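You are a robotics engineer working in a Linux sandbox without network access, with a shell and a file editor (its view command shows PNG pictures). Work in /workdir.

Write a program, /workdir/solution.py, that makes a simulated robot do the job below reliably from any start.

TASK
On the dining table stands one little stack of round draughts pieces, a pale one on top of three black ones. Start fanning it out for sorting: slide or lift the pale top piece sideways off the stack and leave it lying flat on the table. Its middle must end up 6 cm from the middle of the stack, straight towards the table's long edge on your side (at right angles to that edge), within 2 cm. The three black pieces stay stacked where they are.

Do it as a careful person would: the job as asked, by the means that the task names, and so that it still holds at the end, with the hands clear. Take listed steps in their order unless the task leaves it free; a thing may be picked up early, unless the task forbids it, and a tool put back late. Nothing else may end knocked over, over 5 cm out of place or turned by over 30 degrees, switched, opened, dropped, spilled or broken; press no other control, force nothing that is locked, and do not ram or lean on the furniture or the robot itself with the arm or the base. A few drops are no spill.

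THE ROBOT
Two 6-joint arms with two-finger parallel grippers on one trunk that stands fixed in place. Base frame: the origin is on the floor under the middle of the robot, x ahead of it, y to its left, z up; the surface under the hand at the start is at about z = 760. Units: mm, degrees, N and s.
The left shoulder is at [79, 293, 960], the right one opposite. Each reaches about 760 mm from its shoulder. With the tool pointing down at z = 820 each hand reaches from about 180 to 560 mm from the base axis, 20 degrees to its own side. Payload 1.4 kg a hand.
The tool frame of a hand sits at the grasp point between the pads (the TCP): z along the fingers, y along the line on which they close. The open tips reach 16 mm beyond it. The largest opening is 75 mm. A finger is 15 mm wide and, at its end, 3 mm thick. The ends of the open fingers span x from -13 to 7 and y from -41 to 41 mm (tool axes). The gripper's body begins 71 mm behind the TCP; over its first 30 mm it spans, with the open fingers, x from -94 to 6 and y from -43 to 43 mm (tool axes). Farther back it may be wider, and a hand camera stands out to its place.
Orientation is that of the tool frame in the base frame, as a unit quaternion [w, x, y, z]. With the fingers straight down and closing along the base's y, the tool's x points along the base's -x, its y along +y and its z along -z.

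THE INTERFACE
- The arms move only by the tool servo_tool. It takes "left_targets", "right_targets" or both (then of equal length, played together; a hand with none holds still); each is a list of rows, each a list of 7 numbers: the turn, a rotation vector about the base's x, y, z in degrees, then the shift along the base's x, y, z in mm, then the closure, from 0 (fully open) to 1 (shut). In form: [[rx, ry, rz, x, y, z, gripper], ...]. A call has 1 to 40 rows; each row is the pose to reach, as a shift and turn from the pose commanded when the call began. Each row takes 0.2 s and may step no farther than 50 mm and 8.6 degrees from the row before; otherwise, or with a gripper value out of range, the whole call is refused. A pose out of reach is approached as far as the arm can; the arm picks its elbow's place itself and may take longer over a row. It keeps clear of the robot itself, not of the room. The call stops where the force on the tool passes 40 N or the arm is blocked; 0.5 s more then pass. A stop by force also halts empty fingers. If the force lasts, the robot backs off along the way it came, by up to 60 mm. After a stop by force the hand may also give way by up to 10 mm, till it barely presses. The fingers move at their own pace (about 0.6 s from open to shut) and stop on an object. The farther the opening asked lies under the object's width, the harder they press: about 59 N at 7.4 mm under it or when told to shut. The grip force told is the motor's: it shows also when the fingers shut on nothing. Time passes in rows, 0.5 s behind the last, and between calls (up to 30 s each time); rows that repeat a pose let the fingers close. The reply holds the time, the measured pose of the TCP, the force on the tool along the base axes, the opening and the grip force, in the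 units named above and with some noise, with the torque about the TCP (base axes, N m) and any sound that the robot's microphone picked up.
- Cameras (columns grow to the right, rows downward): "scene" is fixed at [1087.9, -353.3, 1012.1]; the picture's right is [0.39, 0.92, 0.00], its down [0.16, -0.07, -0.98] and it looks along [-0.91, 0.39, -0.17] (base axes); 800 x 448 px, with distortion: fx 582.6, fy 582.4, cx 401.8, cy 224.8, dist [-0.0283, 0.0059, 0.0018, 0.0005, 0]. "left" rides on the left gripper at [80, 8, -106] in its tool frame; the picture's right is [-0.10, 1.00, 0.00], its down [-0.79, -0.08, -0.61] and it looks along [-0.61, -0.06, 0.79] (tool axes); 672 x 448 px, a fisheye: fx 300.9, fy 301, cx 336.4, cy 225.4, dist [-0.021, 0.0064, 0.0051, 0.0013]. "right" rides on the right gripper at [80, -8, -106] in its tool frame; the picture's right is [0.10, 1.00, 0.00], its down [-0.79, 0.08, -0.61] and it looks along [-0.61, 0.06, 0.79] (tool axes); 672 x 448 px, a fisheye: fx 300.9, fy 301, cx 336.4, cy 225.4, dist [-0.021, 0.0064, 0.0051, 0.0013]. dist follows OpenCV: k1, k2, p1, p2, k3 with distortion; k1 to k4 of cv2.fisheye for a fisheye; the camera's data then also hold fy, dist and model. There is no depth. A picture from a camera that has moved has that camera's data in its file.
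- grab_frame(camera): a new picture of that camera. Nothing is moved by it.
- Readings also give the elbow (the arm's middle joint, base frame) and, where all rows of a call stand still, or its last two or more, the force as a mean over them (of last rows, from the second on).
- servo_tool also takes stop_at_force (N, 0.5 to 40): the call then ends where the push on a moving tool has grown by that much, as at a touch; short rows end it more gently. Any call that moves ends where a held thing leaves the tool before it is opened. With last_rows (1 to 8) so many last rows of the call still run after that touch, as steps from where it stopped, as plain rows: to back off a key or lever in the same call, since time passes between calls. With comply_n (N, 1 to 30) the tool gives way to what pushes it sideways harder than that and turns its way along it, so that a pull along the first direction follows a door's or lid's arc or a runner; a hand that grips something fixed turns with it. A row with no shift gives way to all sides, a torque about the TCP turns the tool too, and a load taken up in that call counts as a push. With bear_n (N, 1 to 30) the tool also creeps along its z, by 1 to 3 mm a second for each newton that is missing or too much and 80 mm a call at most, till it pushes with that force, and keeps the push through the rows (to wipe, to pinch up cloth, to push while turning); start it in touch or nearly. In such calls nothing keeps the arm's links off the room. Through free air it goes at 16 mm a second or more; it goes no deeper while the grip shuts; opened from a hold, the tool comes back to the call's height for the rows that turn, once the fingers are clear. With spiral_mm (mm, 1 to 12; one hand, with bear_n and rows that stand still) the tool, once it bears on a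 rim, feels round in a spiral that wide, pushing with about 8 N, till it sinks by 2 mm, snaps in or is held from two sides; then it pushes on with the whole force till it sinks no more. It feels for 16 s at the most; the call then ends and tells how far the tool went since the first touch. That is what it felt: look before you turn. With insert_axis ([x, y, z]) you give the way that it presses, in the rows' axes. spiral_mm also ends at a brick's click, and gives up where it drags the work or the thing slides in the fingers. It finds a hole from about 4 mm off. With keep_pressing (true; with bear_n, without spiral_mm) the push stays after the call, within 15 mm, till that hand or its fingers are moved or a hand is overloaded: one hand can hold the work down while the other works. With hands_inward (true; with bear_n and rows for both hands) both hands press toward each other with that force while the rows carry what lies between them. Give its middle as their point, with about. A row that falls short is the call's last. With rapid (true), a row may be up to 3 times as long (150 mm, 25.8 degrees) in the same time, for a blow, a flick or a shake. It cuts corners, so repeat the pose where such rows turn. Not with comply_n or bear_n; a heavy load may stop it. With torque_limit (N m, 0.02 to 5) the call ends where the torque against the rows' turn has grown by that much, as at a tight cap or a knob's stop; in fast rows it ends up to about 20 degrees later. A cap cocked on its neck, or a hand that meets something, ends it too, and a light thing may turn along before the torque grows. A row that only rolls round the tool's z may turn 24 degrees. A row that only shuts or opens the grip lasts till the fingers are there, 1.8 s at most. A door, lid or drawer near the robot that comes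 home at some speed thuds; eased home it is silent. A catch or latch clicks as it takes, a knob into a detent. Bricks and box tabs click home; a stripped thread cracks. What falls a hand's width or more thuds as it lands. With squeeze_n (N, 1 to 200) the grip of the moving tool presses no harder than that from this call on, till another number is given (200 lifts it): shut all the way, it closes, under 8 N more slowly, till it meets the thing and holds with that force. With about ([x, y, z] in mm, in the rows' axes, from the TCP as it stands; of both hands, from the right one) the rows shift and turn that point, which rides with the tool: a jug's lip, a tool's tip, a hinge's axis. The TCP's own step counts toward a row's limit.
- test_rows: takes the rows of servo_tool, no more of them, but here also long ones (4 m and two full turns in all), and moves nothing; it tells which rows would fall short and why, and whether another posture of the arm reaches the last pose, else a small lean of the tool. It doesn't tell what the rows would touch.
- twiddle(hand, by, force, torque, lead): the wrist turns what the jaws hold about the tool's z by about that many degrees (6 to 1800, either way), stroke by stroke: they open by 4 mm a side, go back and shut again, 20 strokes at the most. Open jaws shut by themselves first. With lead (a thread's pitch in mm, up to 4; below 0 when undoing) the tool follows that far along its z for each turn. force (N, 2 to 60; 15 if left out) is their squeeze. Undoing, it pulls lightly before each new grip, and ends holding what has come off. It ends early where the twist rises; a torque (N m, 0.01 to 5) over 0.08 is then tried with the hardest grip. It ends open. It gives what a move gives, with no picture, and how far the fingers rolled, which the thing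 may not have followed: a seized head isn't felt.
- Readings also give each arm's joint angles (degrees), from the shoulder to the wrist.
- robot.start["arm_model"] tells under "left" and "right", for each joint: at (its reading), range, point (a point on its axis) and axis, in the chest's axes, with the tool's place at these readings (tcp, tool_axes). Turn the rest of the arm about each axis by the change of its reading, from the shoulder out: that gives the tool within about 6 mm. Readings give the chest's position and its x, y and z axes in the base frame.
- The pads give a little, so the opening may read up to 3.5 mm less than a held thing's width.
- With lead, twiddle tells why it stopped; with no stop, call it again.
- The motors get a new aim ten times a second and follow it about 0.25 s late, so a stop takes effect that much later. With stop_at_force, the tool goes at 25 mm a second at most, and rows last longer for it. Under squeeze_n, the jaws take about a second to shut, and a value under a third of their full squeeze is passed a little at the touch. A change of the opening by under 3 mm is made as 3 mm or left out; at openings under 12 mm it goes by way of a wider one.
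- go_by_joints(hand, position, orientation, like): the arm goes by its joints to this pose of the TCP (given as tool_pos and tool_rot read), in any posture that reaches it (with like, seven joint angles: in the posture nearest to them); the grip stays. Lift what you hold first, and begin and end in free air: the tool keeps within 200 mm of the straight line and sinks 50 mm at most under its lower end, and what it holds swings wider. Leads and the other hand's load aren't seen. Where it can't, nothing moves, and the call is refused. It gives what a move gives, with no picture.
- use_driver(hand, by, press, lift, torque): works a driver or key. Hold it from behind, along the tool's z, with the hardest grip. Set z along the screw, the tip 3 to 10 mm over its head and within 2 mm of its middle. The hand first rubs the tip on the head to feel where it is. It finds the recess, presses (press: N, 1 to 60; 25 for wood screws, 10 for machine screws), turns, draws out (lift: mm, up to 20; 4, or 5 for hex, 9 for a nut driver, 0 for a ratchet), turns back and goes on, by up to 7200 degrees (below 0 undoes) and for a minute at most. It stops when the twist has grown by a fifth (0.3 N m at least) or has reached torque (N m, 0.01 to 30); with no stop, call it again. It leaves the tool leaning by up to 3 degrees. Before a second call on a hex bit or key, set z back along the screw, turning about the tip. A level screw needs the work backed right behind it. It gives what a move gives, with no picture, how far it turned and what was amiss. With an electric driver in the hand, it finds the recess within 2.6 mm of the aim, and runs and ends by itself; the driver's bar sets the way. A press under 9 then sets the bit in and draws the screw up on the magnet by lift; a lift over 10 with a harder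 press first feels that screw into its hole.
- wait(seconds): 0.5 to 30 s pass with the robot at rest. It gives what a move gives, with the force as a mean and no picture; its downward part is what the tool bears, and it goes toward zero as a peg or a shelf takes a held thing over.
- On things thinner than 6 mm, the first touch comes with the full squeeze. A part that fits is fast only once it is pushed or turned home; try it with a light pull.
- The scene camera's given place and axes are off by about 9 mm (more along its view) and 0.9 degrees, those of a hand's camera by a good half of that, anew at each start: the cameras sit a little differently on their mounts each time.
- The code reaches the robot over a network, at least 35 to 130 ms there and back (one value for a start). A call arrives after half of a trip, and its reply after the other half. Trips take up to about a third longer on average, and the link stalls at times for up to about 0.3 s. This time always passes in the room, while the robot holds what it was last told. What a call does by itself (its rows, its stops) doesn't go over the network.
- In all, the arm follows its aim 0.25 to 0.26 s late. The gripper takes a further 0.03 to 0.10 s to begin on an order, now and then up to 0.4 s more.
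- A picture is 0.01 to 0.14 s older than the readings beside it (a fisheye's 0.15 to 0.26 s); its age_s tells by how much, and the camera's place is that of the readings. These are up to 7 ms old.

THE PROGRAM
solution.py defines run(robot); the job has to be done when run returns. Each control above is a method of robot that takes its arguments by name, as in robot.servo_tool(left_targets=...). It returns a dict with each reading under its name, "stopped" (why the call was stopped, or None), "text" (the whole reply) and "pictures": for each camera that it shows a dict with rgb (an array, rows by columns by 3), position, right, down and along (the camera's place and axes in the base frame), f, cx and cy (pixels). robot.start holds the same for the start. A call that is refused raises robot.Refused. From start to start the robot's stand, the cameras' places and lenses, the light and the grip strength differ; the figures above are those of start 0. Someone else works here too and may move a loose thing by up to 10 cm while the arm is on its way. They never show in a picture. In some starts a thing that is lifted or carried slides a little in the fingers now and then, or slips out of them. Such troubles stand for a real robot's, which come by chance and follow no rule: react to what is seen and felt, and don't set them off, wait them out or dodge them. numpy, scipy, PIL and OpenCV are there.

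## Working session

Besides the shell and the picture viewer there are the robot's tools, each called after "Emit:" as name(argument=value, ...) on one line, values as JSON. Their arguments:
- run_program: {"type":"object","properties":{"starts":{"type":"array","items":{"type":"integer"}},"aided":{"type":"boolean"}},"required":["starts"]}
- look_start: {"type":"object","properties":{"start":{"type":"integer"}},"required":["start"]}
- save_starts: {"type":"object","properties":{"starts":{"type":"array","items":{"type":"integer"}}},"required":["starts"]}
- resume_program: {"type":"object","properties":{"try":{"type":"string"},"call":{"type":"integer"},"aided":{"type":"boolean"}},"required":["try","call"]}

Start 0 reads:
time: 0.0
left_tool_pos: [356.8, 169.8, 945.8]
left_tool_rot: [0.002, 0.001, 1.0, 0.003]
left_wrist_force: [-0.6, 0.2, -0.2]
left_wrist_torque: [-0.03, -0.01, -0.04]
left_grip_width: 75.0
left_finger_force: 0.1
left_joint angles: [21.1, 20.7, 0.0, 87.8, 71.5, 90.4, 21.0]
left_elbow: [165.8, 259.0, 1207.3]
right_tool_pos: [360.9, -227.9, 920.2]
right_tool_rot: [-0.001, 0.0, 1.0, 0.004]
right_wrist_force: [-0.9, 0.0, -0.4]
right_wrist_torque: [0.0, 0.0, 0.01]
right_grip_width: 75.0
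right_finger_force: 0.0
right_joint angles: [11.5, 18.7, 0.0, 96.3, 64.9, 89.5, 11.5]
right_elbow: [163.1, -278.9, 1209.9]
chest position: [0.2, -0.2, 960.1]
chest axes: [[1.0, 0.0, 0.0], [0.0, 1.0, 0.0], [0.0, 0.0, 1.0]]
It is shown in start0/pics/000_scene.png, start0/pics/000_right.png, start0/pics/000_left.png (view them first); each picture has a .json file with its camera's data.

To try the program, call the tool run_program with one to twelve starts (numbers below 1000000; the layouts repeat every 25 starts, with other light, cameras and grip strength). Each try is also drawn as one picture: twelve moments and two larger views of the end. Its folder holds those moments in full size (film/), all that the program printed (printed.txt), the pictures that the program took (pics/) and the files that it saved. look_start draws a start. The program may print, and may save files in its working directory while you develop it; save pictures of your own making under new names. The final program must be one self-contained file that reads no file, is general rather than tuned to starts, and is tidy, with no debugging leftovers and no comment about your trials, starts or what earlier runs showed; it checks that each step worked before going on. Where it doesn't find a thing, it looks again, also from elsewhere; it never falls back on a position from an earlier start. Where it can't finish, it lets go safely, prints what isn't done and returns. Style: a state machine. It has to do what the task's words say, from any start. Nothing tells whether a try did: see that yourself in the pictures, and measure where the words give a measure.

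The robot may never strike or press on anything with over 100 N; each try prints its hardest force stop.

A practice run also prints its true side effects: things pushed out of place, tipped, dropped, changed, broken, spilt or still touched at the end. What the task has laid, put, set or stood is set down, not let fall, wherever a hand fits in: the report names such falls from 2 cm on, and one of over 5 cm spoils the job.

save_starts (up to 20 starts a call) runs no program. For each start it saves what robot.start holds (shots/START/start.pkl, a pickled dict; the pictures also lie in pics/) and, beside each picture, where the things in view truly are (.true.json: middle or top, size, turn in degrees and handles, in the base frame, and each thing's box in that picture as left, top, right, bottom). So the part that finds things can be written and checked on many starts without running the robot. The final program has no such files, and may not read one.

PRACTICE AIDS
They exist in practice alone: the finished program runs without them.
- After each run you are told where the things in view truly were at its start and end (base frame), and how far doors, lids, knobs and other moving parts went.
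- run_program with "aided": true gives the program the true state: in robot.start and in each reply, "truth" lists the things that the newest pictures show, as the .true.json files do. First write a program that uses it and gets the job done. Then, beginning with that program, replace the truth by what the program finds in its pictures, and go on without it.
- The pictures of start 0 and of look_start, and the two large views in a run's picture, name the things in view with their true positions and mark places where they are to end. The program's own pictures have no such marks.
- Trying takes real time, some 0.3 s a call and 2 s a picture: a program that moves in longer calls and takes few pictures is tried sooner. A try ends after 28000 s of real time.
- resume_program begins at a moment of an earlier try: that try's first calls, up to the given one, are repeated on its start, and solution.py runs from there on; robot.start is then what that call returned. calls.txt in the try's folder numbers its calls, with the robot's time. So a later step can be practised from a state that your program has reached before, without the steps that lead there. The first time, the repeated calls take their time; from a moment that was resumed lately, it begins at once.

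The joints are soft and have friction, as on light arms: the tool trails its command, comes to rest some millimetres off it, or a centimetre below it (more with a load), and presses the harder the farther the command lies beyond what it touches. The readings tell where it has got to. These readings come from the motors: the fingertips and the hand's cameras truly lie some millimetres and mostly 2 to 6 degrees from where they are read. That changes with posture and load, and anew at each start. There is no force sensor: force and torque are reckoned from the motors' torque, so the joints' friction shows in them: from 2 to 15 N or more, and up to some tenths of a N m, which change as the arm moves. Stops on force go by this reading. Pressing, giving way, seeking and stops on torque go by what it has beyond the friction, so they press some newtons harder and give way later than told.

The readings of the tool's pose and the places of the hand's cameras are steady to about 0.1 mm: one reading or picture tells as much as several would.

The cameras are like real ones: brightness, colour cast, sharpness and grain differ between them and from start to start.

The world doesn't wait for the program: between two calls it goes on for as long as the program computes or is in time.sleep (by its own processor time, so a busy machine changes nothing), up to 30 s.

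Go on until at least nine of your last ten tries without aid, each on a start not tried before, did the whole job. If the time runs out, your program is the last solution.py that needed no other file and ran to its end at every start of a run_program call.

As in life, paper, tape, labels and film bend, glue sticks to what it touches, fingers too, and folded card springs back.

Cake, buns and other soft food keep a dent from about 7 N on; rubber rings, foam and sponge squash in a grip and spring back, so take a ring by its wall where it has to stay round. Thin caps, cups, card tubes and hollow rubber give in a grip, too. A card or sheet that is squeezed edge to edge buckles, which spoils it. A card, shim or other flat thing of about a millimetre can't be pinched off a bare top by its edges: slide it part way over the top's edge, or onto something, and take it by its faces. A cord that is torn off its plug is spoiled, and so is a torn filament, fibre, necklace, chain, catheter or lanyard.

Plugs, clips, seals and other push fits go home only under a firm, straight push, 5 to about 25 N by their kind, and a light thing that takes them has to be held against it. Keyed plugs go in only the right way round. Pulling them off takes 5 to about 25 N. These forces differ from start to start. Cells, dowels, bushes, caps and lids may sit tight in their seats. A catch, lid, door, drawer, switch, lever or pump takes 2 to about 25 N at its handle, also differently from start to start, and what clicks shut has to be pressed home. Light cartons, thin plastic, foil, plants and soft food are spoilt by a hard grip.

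```bash
cd /workdir; ls -laR . | head -50; cat start0/pics/*.json; nproc; python3 -V; python3 -c "import cv2, scipy, numpy; print(cv2.__version__, scipy.__version__, numpy.__version__)"
```

```text
.:
total 16
drwxr-xr-x  4 agent agent 4096 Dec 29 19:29 .
drwxr-xr-x 22 root  root  4096 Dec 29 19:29 ..
drwxr-xr-x  2 agent agent 4096 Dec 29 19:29 pics
drwxr-xr-x  3 agent agent 4096 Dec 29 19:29 start0

./pics:
total 8
drwxr-xr-x 2 agent agent 4096 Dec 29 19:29 .
drwxr-xr-x 4 agent agent 4096 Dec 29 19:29 ..

./start0:
total 12
drwxr-xr-x 3 agent agent 4096 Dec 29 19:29 .
drwxr-xr-x 4 agent agent 4096 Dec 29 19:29 ..
drwxr-xr-x 2 agent agent 4096 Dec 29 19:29 pics

./start0/pics:
total 1500
drwxr-xr-x 2 agent agent   4096 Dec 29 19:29 .
drwxr-xr-x 3 agent agent   4096 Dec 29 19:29 ..
-rw-r--r-- 1 agent agent    270 Jan  1  1970 000_left.json
-rw-r--r-- 1 agent agent 502040 Jan  1  1970 000_left.png
-rw-r--r-- 1 agent agent    270 Jan  1  1970 000_right.json
-rw-r--r-- 1 agent agent 482447 Jan  1  1970 000_right.png
-rw-r--r-- 1 agent agent    274 Jan  1  1970 000_scene.json
-rw-r--r-- 1 agent agent 525063 Jan  1  1970 000_scene.png
{"position": [277.2, 177.3, 1052.1], "right": [0.0998, 0.995, 0.0064], "down": [0.785, -0.0827, 0.6139], "along": [0.6113, -0.0562, -0.7894], "f": 300.9, "cx": 336.4, "cy": 225.4, "fy": 301.0, "dist": [-0.021, 0.0064, 0.0051, 0.0013], "model": "fisheye", "age_s": 0.182}{"position": [281.0, -237.2, 1026.3], "right": [-0.0973, 0.9952, 0.0101], "down": [0.788, 0.0708, 0.6116], "along": [0.608, 0.0675, -0.7911], "f": 300.9, "cx": 336.4, "cy": 225.4, "fy": 301.0, "dist": [-0.021, 0.0064, 0.0051, 0.0013], "model": "fisheye", "age_s": 0.171}{"position": [1087.9, -353.3, 1012.1], "right": [0.3935, 0.9193, 0.0], "down": [0.1586, -0.0679, -0.985], "along":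 [-0.9056, 0.3876, -0.1725], "f": 582.6, "cx": 401.8, "cy": 224.8, "fy": 582.4, "dist": [-0.0283, 0.0059, 0.0018, 0.0005, 0], "model": "radial", "age_s": 0.055}2
Python 3.13.15
4.12.0 1.16.1 2.3.5
```

View /workdir/start0/pics/000_scene.png

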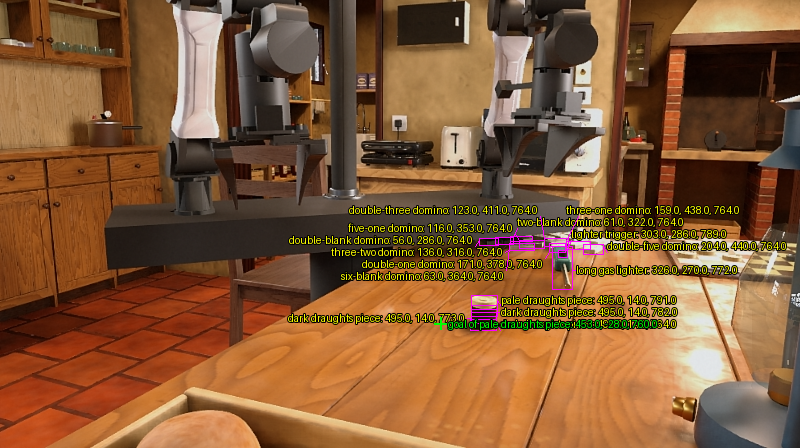

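View /workdir/start0/pics/000_right.png

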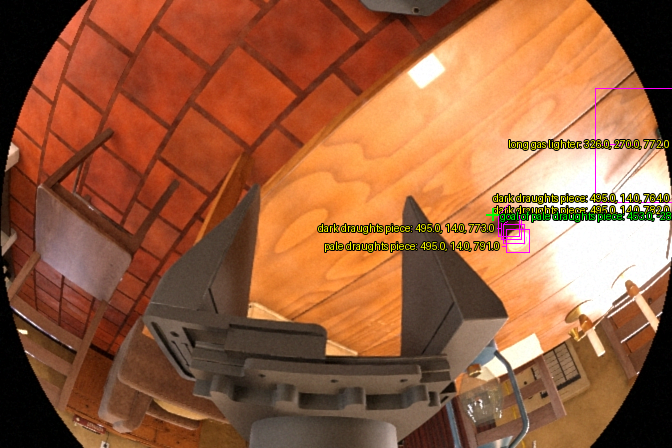

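View /workdir/start0/pics/000_left.png

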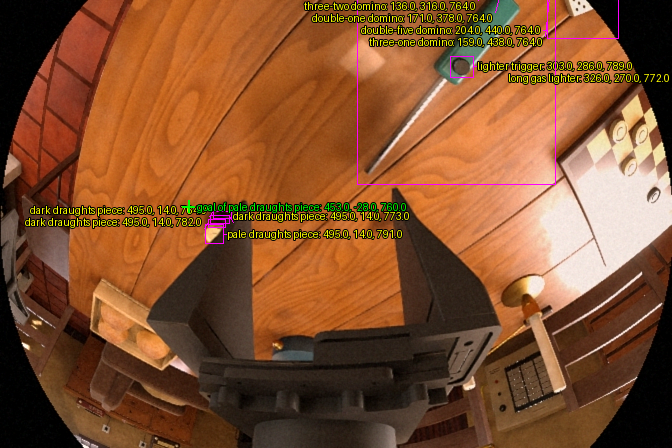

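Emit:
save_starts(starts=[0,1,2,3,4,5,6,7,8,9,10,11,12,13,14,15,16,17,18,19])

```text
shots/0: start.pkl, pics/000_scene.true.json, pics/000_right.true.json, pics/000_left.true.json
shots/1: start.pkl, pics/000_scene.true.json, pics/000_right.true.json, pics/000_left.true.json
shots/2: start.pkl, pics/000_scene.true.json, pics/000_right.true.json, pics/000_left.true.json
shots/3: start.pkl, pics/000_scene.true.json, pics/000_right.true.json, pics/000_left.true.json
shots/4: start.pkl, pics/000_scene.true.json, pics/000_right.true.json, pics/000_left.true.json
shots/5: start.pkl, pics/000_scene.true.json, pics/000_right.true.json, pics/000_left.true.json
shots/6: start.pkl, pics/000_scene.true.json, pics/000_right.true.json, pics/000_left.true.json
shots/7: start.pkl, pics/000_scene.true.json, pics/000_right.true.json, pics/000_left.true.json
shots/8: start.pkl, pics/000_scene.true.json, pics/000_right.true.json, pics/000_left.true.json
shots/9: start.pkl, pics/000_scene.true.json, pics/000_right.true.json, pics/000_left.true.json
shots/10: start.pkl, pics/000_scene.true.json, pics/000_right.true.json, pics/000_left.true.json
shots/11: start.pkl, pics/000_scene.true.json, pics/000_right.true.json, pics/000_left.true.json
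shots/12: start.pkl, pics/000_scene.true.json, pics/000_right.true.json, pics/000_left.true.json
shots/13: start.pkl, pics/000_scene.true.json, pics/000_right.true.json, pics/000_left.true.json
shots/14: start.pkl, pics/000_scene.true.json, pics/000_right.true.json, pics/000_left.true.json
shots/15: start.pkl, pics/000_scene.true.json, pics/000_right.true.json, pics/000_left.true.json
shots/16: start.pkl, pics/000_scene.true.json, pics/000_right.true.json, pics/000_left.true.json
shots/17: start.pkl, pics/000_scene.true.json, pics/000_right.true.json, pics/000_left.true.json
shots/18: start.pkl, pics/000_scene.true.json, pics/000_right.true.json, pics/000_left.true.json
shots/19: start.pkl, pics/000_scene.true.json, pics/000_right.true.json, pics/000_left.true.json
```

```bash
cd /workdir; ls -R shots/0; cat shots/0/pics/000_scene.true.json; echo; python3 -c "
import pickle
d=pickle.load(open('shots/0/start.pkl','rb'))
for k,v in d.items():
    if k=='pictures':
        for c,p in v.items(): print(c,{a:(b if a!='rgb' else b.shape) for a,b in p.items()})
    else: print(k,':',v)
"
```

```text
shots/0:
pics
start.pkl

shots/0/pics:
000_left.json
000_left.png
000_left.true.json
000_right.json
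000_right.png
000_right.true.json
000_scene.json
000_scene.png
000_scene.true.json
{"time_s": 0.0, "things": [{"name": "pale draughts piece", "centre": [495.0, 14.0, 791.0], "size": [32.0, 32.0, 9.0], "yaw": -135.0, "tilt": 0, "foot_top_z": [787.0, 796.0], "box": [471, 295, 497, 309]}, {"name": "dining table", "top": [453.0, -42.0, 760.0], "size": [280.0, 400.0], "yaw": -135.0}, {"name": "dark draughts piece", "centre": [495.0, 14.0, 782.0], "size": [32.0, 32.0, 9.0], "yaw": -135.0, "tilt": 0, "foot_top_z": [778.0, 787.0], "box": [471, 305, 497, 316]}, {"name": "lighter trigger", "centre": [303.0, 286.0, 789.0], "handles": [[303.0, 286.0, 794.0]], "moves": "slides", "axis": [0.0, 0.0, -1.0], "now": -0.0, "shut_open": [0.0, 4.0], "box": [558, 250, 567, 257]}, {"name": "long gas lighter", "centre": [326.0, 270.0, 772.0], "size": [240.0, 28.0, 24.0], "yaw": -35.0, "tilt": 0, "foot_top_z": [760.0, 784.0], "handles": [[261.0, 316.0, 772.0]], "box": [552, 246, 572, 289]}, {"name": "dark draughts piece", "centre": [495.0, 14.0, 773.0], "size": [32.0, 32.0, 9.0], "yaw": -135.0, "tilt": 0, "foot_top_z": [769.0, 778.0], "box": [471, 312, 496, 323]}, {"name": "dark draughts piece", "centre": [495.0, 14.0, 764.0], "size": [32.0, 32.0, 9.0], "yaw": -135.0, "tilt": 0, "foot_top_z": [760.0, 769.0], "box": [470, 319, 496, 330]}, {"name": "three-two domino", "centre": [136.0, 316.0, 764.0], "size": [48.0, 24.0, 9.0], "yaw": -120.0, "tilt": 0, "foot_top_z": [760.0, 769.0], "box": [509, 243, 534, 250]}, {"name": "double-one domino", "centre": [171.0, 378.0, 764.0], "size": [48.0, 24.0, 9.0], "yaw": 134.0, "tilt": 0, "foot_top_z": [760.0, 769.0], "box": [549, 243, 565, 252]}, {"name": "five-one domino", "centre": [116.0, 353.0, 764.0], "size": [48.0, 24.0, 9.0], "yaw": -134.0, "tilt": 0, "foot_top_z":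 [760.0, 769.0], "box": [519, 240, 544, 248]}, {"name": "double-five domino", "centre": [204.0, 440.0, 764.0], "size": [48.0, 24.0, 9.0], "yaw": 121.0, "tilt": 0, "foot_top_z": [760.0, 769.0], "box": [583, 244, 603, 254]}, {"name": "double-blank domino", "centre": [56.0, 286.0, 764.0], "size": [48.0, 24.0, 9.0], "yaw": -11.0, "tilt": 0, "foot_top_z": [760.0, 769.0], "box": [479, 238, 498, 245]}, {"name": "two-blank domino", "centre": [61.0, 322.0, 764.0], "size": [48.0, 24.0, 9.0], "yaw": 169.0, "tilt": 0, "foot_top_z": [760.0, 769.0], "box": [495, 237, 513, 244]}, {"name": "three-one domino", "centre": [159.0, 438.0, 764.0], "size": [48.0, 24.0, 9.0], "yaw": 102.0, "tilt": 0, "foot_top_z": [760.0, 769.0], "box": [566, 241, 590, 249]}, {"name": "double-three domino", "centre": [123.0, 411.0, 764.0], "size": [48.0, 24.0, 9.0], "yaw": -85.0, "tilt": 0, "foot_top_z": [760.0, 769.0], "box": [544, 238, 568, 246]}, {"name": "six-blank domino", "centre": [63.0, 364.0, 764.0], "size": [48.0, 24.0, 9.0], "yaw": -178.0, "tilt": 0, "foot_top_z": [760.0, 769.0], "box": [510, 236, 532, 241]}]}
stopped : None
text : time: 0.0
left_tool_pos: [356.8, 169.8, 945.8]
left_tool_rot: [0.002, 0.001, 1.0, 0.003]
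left_wrist_force: [-0.6, 0.2, -0.2]
left_wrist_torque: [-0.03, -0.01, -0.04]
left_grip_width: 75.0
left_finger_force: 0.1
left_joint angles: [21.1, 20.7, 0.0, 87.8, 71.5, 90.4, 21.0]
left_elbow: [165.8, 259.0, 1207.3]
right_tool_pos: [360.9, -227.9, 920.2]
right_tool_rot: [-0.001, 0.0, 1.0, 0.004]
right_wrist_force: [-0.9, 0.0, -0.4]
right_wrist_torque: [0.0, 0.0, 0.01]
right_grip_width: 75.0
right_finger_force: 0.0
right_joint angles: [11.5, 18.7, 0.0, 96.3, 64.9, 89.5, 11.5]
right_elbow: [163.1, -278.9, 1209.9]
chest position: [0.2, -0.2, 960.1]
chest axes: [[1.0, 0.0, 0.0], [0.0, 1.0, 0.0], [0.0, 0.0, 1.0]]
time : 0.0
left_tool_pos : [356.8, 169.8, 945.8]
left_tool_rot : [0.002, 0.001, 1.0, 0.003]
left_wrist_force : [-0.6, 0.2, -0.2]
left_wrist_torque : [-0.03, -0.01, -0.04]
left_grip_width : 75.0
left_finger_force : 0.1
left_joint angles : [21.1, 20.7, 0.0, 87.8, 71.5, 90.4, 21.0]
left_elbow : [165.8, 259.0, 1207.3]
right_tool_pos : [360.9, -227.9, 920.2]
right_tool_rot : [-0.001, 0.0, 1.0, 0.004]
right_wrist_force : [-0.9, 0.0, -0.4]
right_wrist_torque : [0.0, 0.0, 0.01]
right_grip_width : 75.0
right_finger_force : 0.0
right_joint angles : [11.5, 18.7, 0.0, 96.3, 64.9, 89.5, 11.5]
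right_elbow : [163.1, -278.9, 1209.9]
chest position : [0.2, -0.2, 960.1]
chest axes : [[1.0, 0.0, 0.0], [0.0, 1.0, 0.0], [0.0, 0.0, 1.0]]
scene {'position': array([1087.9, -353.3, 1012.1]), 'right': array([0.3935, 0.9193, 0.    ]), 'down': array([ 0.1586, -0.0679, -0.985 ]), 'along': array([-0.9056,  0.3876, -0.1725]), 'f': 582.6, 'cx': 401.8, 'cy': 224.8, 'fy': 582.4, 'dist': array([-0.0283,  0.0059,  0.0018,  0.0005,  0.    ]), 'model': 'radial', 'age_s': 0.055, 'rgb': (448, 800, 3)}
right {'position': array([ 281. , -237.2, 1026.3]), 'right': array([-0.0973,  0.9952,  0.0101]), 'down': array([0.788 , 0.0708, 0.6116]), 'along': array([ 0.608 ,  0.0675, -0.7911]), 'f': 300.9, 'cx': 336.4, 'cy': 225.4, 'fy': 301.0, 'dist': array([-0.021 ,  0.0064,  0.0051,  0.0013]), 'model': 'fisheye', 'age_s': 0.171, 'rgb': (448, 672, 3)}
left {'position': array([ 277.2,  177.3, 1052.1]), 'right': array([0.0998, 0.995 , 0.0064]), 'down': array([ 0.785 , -0.0827,  0.6139]), 'along': array([ 0.6113, -0.0562, -0.7894]), 'f': 300.9, 'cx': 336.4, 'cy': 225.4, 'fy': 301.0, 'dist': array([-0.021 ,  0.0064,  0.0051,  0.0013]), 'model': 'fisheye', 'age_s': 0.182, 'rgb': (448, 672, 3)}
arm_model : {'left': {'at': [21.08, 20.65, 0.0, 87.79, 71.48, 90.36, 20.95], 'range': [[-148.0, 173.0], [-88.0, 118.0], [0.0, 0.0], [2.0, 175.0], [-88.0, 88.0], [2.0, 178.0], [-118.0, 118.0]], 'point': [[60.0, 300.0, -40.9], [78.7, 292.8, 0.0], [78.7, 292.8, 0.0], [165.5, 259.3, 247.0], [400.1, 168.9, 226.5], [437.1, 154.7, 152.5], [400.4, 169.1, 117.2]], 'axis': [[0.0, 0.0, -1.0], [0.3596, 0.9331, 0.0], [0.0, 0.0, 0.0], [0.3596, 0.9331, 0.0], [0.3596, 0.9331, 0.0], [0.9331, -0.3596, 0.0015], [-0.0036, -0.0053, 1.0]], 'slides': [False, False, False, False, False, False, False], 'tcp': [356.8, 169.8, -14.0], 'tool_axes':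 [[-1.0, 0.0022, -0.0036], [0.0021, 1.0, 0.0053], [0.0036, 0.0053, -1.0]]}, 'right': {'at': [11.54, 18.73, 0.0, 96.34, 64.88, 89.48, 11.53], 'range': [[-148.0, 173.0], [-88.0, 118.0], [0.0, 0.0], [2.0, 175.0], [-88.0, 88.0], [2.0, 178.0], [-118.0, 118.0]], 'point': [[60.0, -300.0, -40.9], [79.6, -296.0, 0.0], [79.6, -296.0, 0.0], [162.6, -279.0, 250.0], [405.0, -229.5, 200.5], [443.7, -221.6, 126.6], [405.0, -229.2, 91.2]], 'axis': [[0.0, 0.0, 1.0], [-0.2001, 0.9798, 0.0], [0.0, 0.0, 0.0], [-0.2001, 0.9798, 0.0], [-0.2001, 0.9798, 0.0], [-0.9798, -0.2001, -0.0008], [-0.001, 0.0091, -1.0]], 'slides': [False, False, False, False, False, False, False], 'tcp': [360.9, -228.0, -39.7], 'tool_axes': [[-1.0, -0.0002, 0.001], [-0.0002, 1.0, 0.0091], [-0.001, 0.0091, -1.0]]}}
```

Emit:
save_starts(starts=[20,21,22,23,24,25,26,27,28,29,30,31,32,33,34,35,36,37,38,39])

```text
shots/20: start.pkl, pics/000_scene.true.json, pics/000_right.true.json, pics/000_left.true.json
shots/21: start.pkl, pics/000_scene.true.json, pics/000_right.true.json, pics/000_left.true.json
shots/22: start.pkl, pics/000_scene.true.json, pics/000_right.true.json, pics/000_left.true.json
shots/23: start.pkl, pics/000_scene.true.json, pics/000_right.true.json, pics/000_left.true.json
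shots/24: start.pkl, pics/000_scene.true.json, pics/000_right.true.json, pics/000_left.true.json
shots/25: start.pkl, pics/000_scene.true.json, pics/000_right.true.json, pics/000_left.true.json
shots/26: start.pkl, pics/000_scene.true.json, pics/000_right.true.json, pics/000_left.true.json
shots/27: start.pkl, pics/000_scene.true.json, pics/000_right.true.json, pics/000_left.true.json
shots/28: start.pkl, pics/000_scene.true.json, pics/000_right.true.json, pics/000_left.true.json
shots/29: start.pkl, pics/000_scene.true.json, pics/000_right.true.json, pics/000_left.true.json
shots/30: start.pkl, pics/000_scene.true.json, pics/000_right.true.json, pics/000_left.true.json
shots/31: start.pkl, pics/000_scene.true.json, pics/000_right.true.json, pics/000_left.true.json
shots/32: start.pkl, pics/000_scene.true.json, pics/000_right.true.json, pics/000_left.true.json
shots/33: start.pkl, pics/000_scene.true.json, pics/000_right.true.json, pics/000_left.true.json
shots/34: start.pkl, pics/000_scene.true.json, pics/000_right.true.json, pics/000_left.true.json
shots/35: start.pkl, pics/000_scene.true.json, pics/000_right.true.json, pics/000_left.true.json
shots/36: start.pkl, pics/000_scene.true.json, pics/000_right.true.json, pics/000_left.true.json
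shots/37: start.pkl, pics/000_scene.true.json, pics/000_right.true.json, pics/000_left.true.json
shots/38: start.pkl, pics/000_scene.true.json, pics/000_right.true.json, pics/000_left.true.json
shots/39: start.pkl, pics/000_scene.true.json, pics/000_right.true.json, pics/000_left.true.json
```

```bash
cd /workdir; cat > summ.py <<'E'
import pickle, json, sys, glob, numpy as np
for s in sorted(int(x.split('/')[1]) for x in glob.glob('shots/*')):
    d=pickle.load(open(f'shots/{s}/start.pkl','rb'))
    th={}
    vis={}
    for c in ['scene','left','right']:
        t=json.load(open(f'shots/{s}/pics/000_{c}.true.json'))['things']
        for x in t:
            th[(x['name'],tuple(x.get('centre',x.get('top',[]))))]=x
            if x['name']=='pale draughts piece': vis[c]=x.get('box')
    p=[x for x in th.values() if x['name']=='pale draughts piece']
    tb=[x for x in th.values() if x['name']=='dining table']
    oth=sorted(set(x['name'] if 'domino' not in x['name'] else 'domino' for x in th.values() if 'draughts' not in x['name'] and x['name']!='dining table'))
    print(s,[(x['centre'],x['size'],x['yaw']) for x in p],[(x['top'],x['size'],x['yaw']) for x in tb],d['scene']['position'] if 'scene' in d else None, d['left_tool_pos'],d['right_tool_pos'])
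    print('    ',vis,oth)
E
python3 summ.py
```

```text
0 [([495.0, 14.0, 791.0], [32.0, 32.0, 9.0], -135.0)] [([453.0, -42.0, 760.0], [280.0, 400.0], -135.0)] None [356.8, 169.8, 945.8] [360.9, -227.9, 920.2]
     {'scene': [471, 295, 497, 309], 'left': [205, 224, 223, 243], 'right': [506, 229, 529, 252]} ['domino', 'lighter trigger', 'long gas lighter']
1 [([424.0, 85.0, 791.0], [32.0, 32.0, 9.0], -135.0)] [([382.0, 28.0, 760.0], [280.0, 400.0], -135.0)] None [341.7, 195.7, 957.2] [377.4, -121.7, 921.0]
     {'scene': [461, 309, 488, 325], 'left': [242, 177, 272, 206], 'right': [536, 192, 564, 222]} ['bread roll', 'bread tray', 'domino', 'lantern wick knob', 'lighter trigger', 'long gas lighter', 'storm lantern globe']
2 [([460.0, 49.0, 791.0], [32.0, 32.0, 9.0], -135.0)] [([417.0, -7.0, 760.0], [280.0, 400.0], -135.0)] None [292.3, 162.9, 993.0] [358.0, -164.7, 951.5]
     {'scene': [437, 300, 454, 314], 'left': None, 'right': [492, 208, 516, 234]} ['bread roll', 'domino', 'lighter trigger', 'long gas lighter']
3 [([495.0, 14.0, 791.0], [32.0, 32.0, 9.0], -135.0)] [([453.0, -42.0, 760.0], [280.0, 400.0], -135.0)] None [321.9, 92.6, 958.7] [286.6, -171.4, 1005.2]
     {'scene': [488, 271, 512, 284], 'left': [291, 235, 316, 257], 'right': None} ['domino', 'lighter trigger', 'long gas lighter']
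4 [([424.0, 85.0, 791.0], [32.0, 32.0, 9.0], -135.0), ([274.0, 607.0, 776.0], [32.0, 32.0, 9.0], 139.0)] [([382.0, 28.0, 760.0], [280.0, 400.0], -135.0)] None [374.5, 265.2, 954.8] [260.4, -77.5, 984.7]
     {'scene': [758, 264, 783, 279], 'left': [589, -13, 635, 39], 'right': [669, 157, 674, 170]} ['domino', 'lantern wick knob', 'lighter trigger', 'long gas lighter', 'short brass candlestick', 'short candle', 'storm lantern globe', 'tall brass candlestick', 'tall candle']
5 [([460.0, 49.0, 791.0], [32.0, 32.0, 9.0], -135.0)] [([417.0, -7.0, 760.0], [280.0, 400.0], -135.0)] None [371.5, 130.9, 921.9] [374.6, -120.0, 920.8]
     {'scene': [476, 283, 501, 300], 'left': [250, 203, 270, 233], 'right': [474, 207, 503, 235]} ['bread roll', 'domino', 'lantern wick knob', 'lighter trigger', 'long gas lighter', 'storm lantern', 'storm lantern globe']
6 [([495.0, 14.0, 791.0], [32.0, 32.0, 9.0], -135.0), ([345.0, 536.0, 776.0], [32.0, 32.0, 9.0], 139.0)] [([453.0, -42.0, 760.0], [280.0, 400.0], -135.0)] None [375.3, 126.0, 921.6] [286.6, -170.9, 1001.4]
     {'scene': None, 'left': [627, 91, 654, 128], 'right': [665, 196, 676, 212]} ['domino', 'lantern wick knob', 'lighter trigger', 'long gas lighter']
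7 [([424.0, 85.0, 791.0], [32.0, 32.0, 9.0], -135.0)] [([382.0, 28.0, 760.0], [280.0, 400.0], -135.0)] None [344.2, 190.9, 959.3] [326.2, -66.3, 945.5]
     {'scene': [451, 307, 476, 327], 'left': [232, 170, 262, 198], 'right': [450, 206, 478, 232]} ['bread roll', 'domino', 'lantern wick knob', 'lighter trigger', 'long gas lighter', 'storm lantern', 'storm lantern globe']
8 [([460.0, 49.0, 791.0], [32.0, 32.0, 9.0], -135.0)] [([417.0, -7.0, 760.0], [280.0, 400.0], -135.0)] None [304.5, 138.4, 956.4] [300.2, -142.8, 963.9]
     {'scene': [420, 337, 445, 359], 'left': [270, 232, 296, 256], 'right': [457, 230, 478, 251]} ['domino', 'lighter trigger', 'long gas lighter']
9 [([495.0, 14.0, 791.0], [32.0, 32.0, 9.0], -135.0)] [([453.0, -42.0, 760.0], [280.0, 400.0], -135.0)] None [321.9, 92.3, 921.1] [289.9, -166.2, 989.4]
     {'scene': [450, 313, 474, 334], 'left': [262, 257, 286, 279], 'right': None} ['domino', 'lighter trigger', 'long gas lighter']
10 [([424.0, 85.0, 791.0], [32.0, 32.0, 9.0], -135.0)] [([382.0, 28.0, 760.0], [280.0, 400.0], -135.0)] None [339.5, 202.3, 963.0] [312.1, -119.0, 961.6]
     {'scene': [454, 321, 479, 339], 'left': [233, 177, 262, 206], 'right': [467, 214, 490, 237]} ['bread roll', 'domino', 'lantern wick knob', 'lighter trigger', 'long gas lighter', 'storm lantern globe']
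11 [([460.0, 50.0, 791.0], [32.0, 32.0, 9.0], -135.0)] [([417.0, -7.0, 760.0], [280.0, 400.0], -135.0)] None [303.4, 136.0, 952.8] [308.8, -124.6, 986.6]
     {'scene': [494, 219, 516, 237], 'left': [270, 220, 296, 244], 'right': [459, 227, 482, 248]} ['domino', 'lighter trigger', 'long gas lighter']
12 [([495.0, 14.0, 791.0], [32.0, 32.0, 9.0], -135.0)] [([453.0, -42.0, 760.0], [280.0, 400.0], -135.0)] None [264.0, 66.5, 992.4] [282.4, -178.0, 996.7]
     {'scene': [442, 283, 459, 296], 'left': [291, 265, 314, 284], 'right': [450, 257, 461, 268]} ['domino', 'lighter trigger', 'long gas lighter']
13 [([424.0, 85.0, 791.0], [32.0, 32.0, 9.0], -135.0), ([275.0, 607.0, 776.0], [32.0, 32.0, 9.0], 139.0)] [([382.0, 28.0, 760.0], [280.0, 400.0], -135.0)] None [330.4, 222.0, 953.6] [366.4, -146.1, 921.0]
     {'scene': None, 'left': [608, 43, 640, 84], 'right': None} ['bread roll', 'bread tray', 'domino', 'lantern wick knob', 'lighter trigger', 'long gas lighter', 'tall candle']
14 [([460.0, 49.0, 791.0], [32.0, 32.0, 9.0], -135.0)] [([417.0, -7.0, 760.0], [280.0, 400.0], -135.0)] None [312.3, 119.9, 991.3] [306.5, -132.4, 955.0]
     {'scene': [448, 311, 473, 331], 'left': [282, 213, 307, 236], 'right': None} ['domino', 'lighter trigger', 'long gas lighter']
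15 [([424.0, 85.0, 791.0], [32.0, 32.0, 9.0], -135.0)] [([382.0, 28.0, 760.0], [280.0, 400.0], -135.0)] None [294.1, 157.8, 1006.7] [261.5, -73.8, 984.5]
     {'scene': [499, 212, 522, 231], 'left': [281, 208, 303, 232], 'right': None} ['lighter trigger', 'long gas lighter']
16 [([460.0, 50.0, 791.0], [32.0, 32.0, 9.0], -135.0), ([310.0, 571.0, 776.0], [32.0, 32.0, 9.0], 139.0)] [([417.0, -7.0, 760.0], [280.0, 400.0], -135.0)] None [395.8, 215.9, 921.0] [310.5, -123.2, 961.0]
     {'scene': None, 'left': [626, 58, 662, 105], 'right': [667, 168, 676, 187]} ['domino', 'lantern wick knob', 'lighter trigger', 'long gas lighter', 'short brass candlestick', 'short candle', 'storm lantern', 'storm lantern globe', 'tall brass candlestick', 'tall candle']
17 [([424.0, 85.0, 791.0], [32.0, 32.0, 9.0], -135.0)] [([382.0, 28.0, 760.0], [280.0, 400.0], -135.0)] None [275.7, 188.9, 1018.2] [311.7, -118.2, 982.3]
     {'scene': [462, 263, 487, 279], 'left': [258, 187, 278, 210], 'right': [474, 220, 497, 243]} ['bread roll', 'domino', 'lighter trigger', 'long gas lighter']
18 [([460.0, 49.0, 791.0], [32.0, 32.0, 9.0], -135.0), ([310.0, 571.0, 776.0], [32.0, 32.0, 9.0], 139.0)] [([417.0, -7.0, 760.0], [280.0, 400.0], -135.0)] None [393.2, 171.3, 921.1] [370.1, -134.1, 920.9]
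     {'scene': None, 'left': [627, 42, 659, 86], 'right': None} ['bread roll', 'lantern wick knob', 'lighter trigger', 'long gas lighter', 'short brass candlestick', 'short candle', 'storm lantern', 'storm lantern globe', 'tall candle']
19 [([460.0, 49.0, 791.0], [32.0, 32.0, 9.0], -135.0)] [([417.0, -7.0, 760.0], [280.0, 400.0], -135.0)] None [293.9, 159.5, 990.1] [253.9, -100.4, 1006.8]
     {'scene': [459, 309, 484, 323], 'left': [272, 224, 286, 245], 'right': None} ['domino', 'lighter trigger', 'long gas lighter']
20 [([460.0, 49.0, 791.0], [32.0, 32.0, 9.0], -135.0), ([310.0, 571.0, 776.0], [32.0, 32.0, 9.0], 139.0)] [([417.0, -7.0, 760.0], [280.0, 400.0], -135.0)] None [355.4, 174.9, 921.1] [363.6, -154.7, 921.3]
     {'scene': [306, 180, 320, 187], 'left': [632, 55, 662, 98], 'right': None} ['bread roll', 'domino', 'lantern wick knob', 'lighter trigger', 'long gas lighter', 'tall candle']
21 [([460.0, 49.0, 791.0], [32.0, 32.0, 9.0], -135.0)] [([417.0, -7.0, 760.0], [280.0, 400.0], -135.0)] None [310.0, 123.6, 992.1] [250.9, -105.3, 1017.1]
     {'scene': [446, 247, 461, 258], 'left': [279, 209, 304, 232], 'right': None} ['domino', 'lighter trigger', 'long gas lighter']
22 [([460.0, 49.0, 791.0], [32.0, 32.0, 9.0], -135.0)] [([417.0, -7.0, 760.0], [280.0, 400.0], -135.0)] None [310.8, 121.1, 970.6] [315.4, -105.9, 960.4]
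     {'scene': [473, 198, 494, 214], 'left': [261, 233, 282, 257], 'right': [444, 233, 468, 256]} ['domino', 'lighter trigger', 'long gas lighter']
23 [([460.0, 49.0, 791.0], [32.0, 32.0, 9.0], -135.0)] [([417.0, -7.0, 760.0], [280.0, 400.0], -135.0)] None [366.4, 148.7, 921.6] [353.0, -176.3, 921.1]
     {'scene': [469, 288, 494, 302], 'left': [233, 210, 249, 228], 'right': [517, 230, 542, 255]} ['bread roll', 'domino', 'lantern wick knob', 'lighter trigger', 'long gas lighter']
24 [([460.0, 50.0, 791.0], [32.0, 32.0, 9.0], -135.0)] [([417.0, -7.0, 760.0], [280.0, 400.0], -135.0)] None [372.3, 135.9, 921.0] [319.0, -99.3, 943.9]
     {'scene': [309, 310, 337, 327], 'left': None, 'right': [449, 232, 461, 247]} ['domino', 'lantern wick knob', 'lighter trigger', 'long gas lighter', 'storm lantern', 'storm lantern globe']
25 [([495.0, 14.0, 791.0], [32.0, 32.0, 9.0], -135.0), ([345.0, 536.0, 776.0], [32.0, 32.0, 9.0], 139.0)] [([453.0, -42.0, 760.0], [280.0, 400.0], -135.0)] None [373.5, 129.1, 921.3] [252.6, -101.5, 1015.5]
     {'scene': [424, 111, 428, 118], 'left': [641, 118, 666, 152], 'right': [629, 178, 641, 195]} ['domino', 'lantern wick knob', 'lighter trigger', 'long gas lighter']
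26 [([424.0, 85.0, 791.0], [32.0, 32.0, 9.0], -135.0)] [([382.0, 28.0, 760.0], [280.0, 400.0], -135.0)] None [352.8, 173.9, 920.9] [327.3, -73.7, 921.8]
     {'scene': [435, 335, 460, 358], 'left': [248, 182, 281, 214], 'right': [483, 223, 512, 250]} ['bread roll', 'domino', 'lantern wick knob', 'lighter trigger', 'long gas lighter', 'storm lantern', 'storm lantern globe']
27 [([460.0, 49.0, 791.0], [32.0, 32.0, 9.0], -135.0)] [([417.0, -7.0, 760.0], [280.0, 400.0], -135.0)] None [289.5, 166.9, 980.6] [302.0, -141.4, 968.1]
     {'scene': [417, 314, 434, 329], 'left': None, 'right': [459, 238, 483, 259]} ['domino', 'lighter trigger', 'long gas lighter']
28 [([495.0, 14.0, 791.0], [32.0, 32.0, 9.0], -135.0)] [([453.0, -42.0, 760.0], [280.0, 400.0], -135.0)] None [306.8, 132.5, 991.2] [364.0, -152.5, 921.2]
     {'scene': [417, 332, 443, 354], 'left': [267, 233, 289, 253], 'right': [465, 250, 493, 275]} ['bread roll', 'domino', 'lighter trigger', 'long gas lighter']
29 [([424.0, 85.0, 791.0], [32.0, 32.0, 9.0], -135.0), ([275.0, 607.0, 776.0], [32.0, 32.0, 9.0], 139.0)] [([382.0, 28.0, 760.0], [280.0, 400.0], -135.0)] None [334.9, 210.2, 977.5] [364.4, -147.9, 943.6]
     {'scene': [747, 248, 771, 263], 'left': [602, 28, 635, 68], 'right': None} ['bread roll', 'bread tray', 'domino', 'lantern wick knob', 'lighter trigger', 'long gas lighter']
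30 [([460.0, 49.0, 791.0], [32.0, 32.0, 9.0], -135.0)] [([417.0, -7.0, 760.0], [280.0, 400.0], -135.0)] None [308.9, 124.6, 998.1] [318.4, -95.7, 948.7]
     {'scene': [427, 332, 452, 353], 'left': [273, 211, 296, 235], 'right': [436, 225, 453, 243]} ['domino', 'lighter trigger', 'long gas lighter']
31 [([495.0, 14.0, 791.0], [32.0, 32.0, 9.0], -135.0)] [([453.0, -42.0, 760.0], [280.0, 400.0], -135.0)] None [305.4, 137.2, 998.8] [303.8, -137.7, 979.4]
     {'scene': [482, 213, 503, 231], 'left': None, 'right': None} ['domino', 'lighter trigger', 'long gas lighter']
32 [([424.0, 85.0, 791.0], [32.0, 32.0, 9.0], -135.0), ([275.0, 607.0, 776.0], [32.0, 32.0, 9.0], 139.0)] [([382.0, 28.0, 760.0], [280.0, 400.0], -135.0)] None [381.7, 210.6, 952.9] [256.9, -92.7, 1007.3]
     {'scene': [577, 202, 593, 208], 'left': [630, 27, 651, 59], 'right': [660, 172, 673, 190]} ['domino', 'lantern wick knob', 'lighter trigger', 'long gas lighter', 'short brass candlestick', 'short candle', 'storm lantern', 'storm lantern globe', 'tall candle']
33 [([460.0, 50.0, 791.0], [32.0, 32.0, 9.0], -135.0), ([310.0, 571.0, 776.0], [32.0, 32.0, 9.0], 139.0), ([306.0, 624.0, 776.0], [32.0, 32.0, 9.0], -146.0), ([359.0, 628.0, 776.0], [32.0, 32.0, 9.0], 162.0)] [([417.0, -7.0, 760.0], [280.0, 400.0], -135.0)] None [257.4, 464.4, 989.5] [305.6, -128.7, 981.7]
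     {'scene': None, 'left': [462, 163, 487, 189], 'right': [657, 203, 669, 217]} ['domino', 'lighter trigger', 'long gas lighter']
34 [([495.0, 14.0, 791.0], [32.0, 32.0, 9.0], -135.0)] [([453.0, -42.0, 760.0], [280.0, 400.0], -135.0)] None [322.2, 80.7, 959.4] [288.4, -168.8, 992.7]
     {'scene': [435, 260, 456, 273], 'left': [282, 236, 307, 259], 'right': None} ['domino', 'lighter trigger', 'long gas lighter']
35 [([424.0, 85.0, 791.0], [32.0, 32.0, 9.0], -135.0), ([274.0, 607.0, 776.0], [32.0, 32.0, 9.0], 139.0)] [([382.0, 28.0, 760.0], [280.0, 400.0], -135.0)] None [364.2, 224.0, 920.5] [266.9, -63.2, 1008.2]
     {'scene': [458, 87, 468, 96], 'left': None, 'right': [641, 190, 653, 206]} ['lantern wick knob', 'lighter trigger', 'long gas lighter', 'short brass candlestick', 'short candle', 'storm lantern', 'storm lantern globe', 'tall brass candlestick', 'tall candle']
36 [([460.0, 49.0, 791.0], [32.0, 32.0, 9.0], -135.0), ([310.0, 571.0, 776.0], [32.0, 32.0, 9.0], 139.0)] [([417.0, -7.0, 760.0], [280.0, 400.0], -135.0)] None [359.7, 156.5, 919.7] [368.3, -142.6, 921.2]
     {'scene': [717, 252, 737, 262], 'left': None, 'right': None} ['bread roll', 'domino', 'lantern wick knob', 'lighter trigger', 'long gas lighter']
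37 [([495.0, 14.0, 791.0], [32.0, 32.0, 9.0], -135.0)] [([453.0, -42.0, 760.0], [280.0, 400.0], -135.0)] None [309.0, 129.5, 1009.5] [335.9, -206.9, 985.4]
     {'scene': [444, 231, 465, 244], 'left': [260, 242, 267, 261], 'right': [475, 237, 497, 259]} ['domino', 'lighter trigger', 'long gas lighter']
38 [([424.0, 85.0, 791.0], [32.0, 32.0, 9.0], -135.0), ([275.0, 607.0, 776.0], [32.0, 32.0, 9.0], 139.0)] [([382.0, 28.0, 760.0], [280.0, 400.0], -135.0)] None [326.0, 227.3, 920.8] [326.2, -66.8, 921.8]
     {'scene': [555, 79, 570, 89], 'left': [623, 52, 656, 96], 'right': None} ['bread roll', 'domino', 'lantern wick knob', 'lighter trigger', 'long gas lighter', 'short candle', 'tall candle']
39 [([460.0, 50.0, 791.0], [32.0, 32.0, 9.0], -135.0), ([310.0, 571.0, 776.0], [32.0, 32.0, 9.0], 139.0)] [([417.0, -7.0, 760.0], [280.0, 400.0], -135.0)] None [346.5, 187.7, 962.3] [259.7, -80.6, 1008.9]
     {'scene': [656, 221, 674, 229], 'left': [621, 76, 650, 115], 'right': [638, 207, 650, 221]} ['domino', 'lighter trigger', 'long gas lighter']
```

```bash
cd /workdir; cat > mont.py <<'E'
import pickle, sys, cv2, numpy as np
cam=sys.argv[1]; ids=[int(x) for x in sys.argv[3:]]
ims=[]
for s in ids:
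    d=pickle.load(open(f'shots/{s}/start.pkl','rb'))
    p=d['pictures'][cam] if 'pictures' in d else d[cam]
    im=p['rgb'][:,:,::-1].copy()
    cv2.putText(im,f"{s} {np.round(p['position']).astype(int)}",(5,20),0,0.6,(0,255,0),2)
    ims.append(im)
n=3
while len(ims)%n: ims.append(ims[0]*0)
M=np.vstack([np.hstack(ims[i:i+n]) for i in range(0,len(ims),n)])
sc=min(1,2000/M.shape[1])
cv2.imwrite(sys.argv[2],cv2.resize(M,None,fx=sc,fy=sc,interpolation=cv2.INTER_AREA))
E
mkdir -p v; python3 -c "
import pickle
d=pickle.load(open('shots/0/start.pkl','rb')); print(d.keys())"; python3 mont.py scene v/a.png 1 2 3 4 5 6 7 8 9 10 11 12;  python3 mont.py scene v/b.png 13 14 15 16 17 18 19 20 21 22 23 24; python3 mont.py left v/c.png 1 2 3 4 5 6 7 8 9
```

```text
dict_keys(['stopped', 'text', 'time', 'left_tool_pos', 'left_tool_rot', 'left_wrist_force', 'left_wrist_torque', 'left_grip_width', 'left_finger_force', 'left_joint angles', 'left_elbow', 'right_tool_pos', 'right_tool_rot', 'right_wrist_force', 'right_wrist_torque', 'right_grip_width', 'right_finger_force', 'right_joint angles', 'right_elbow', 'chest position', 'chest axes', 'pictures', 'arm_model'])
```

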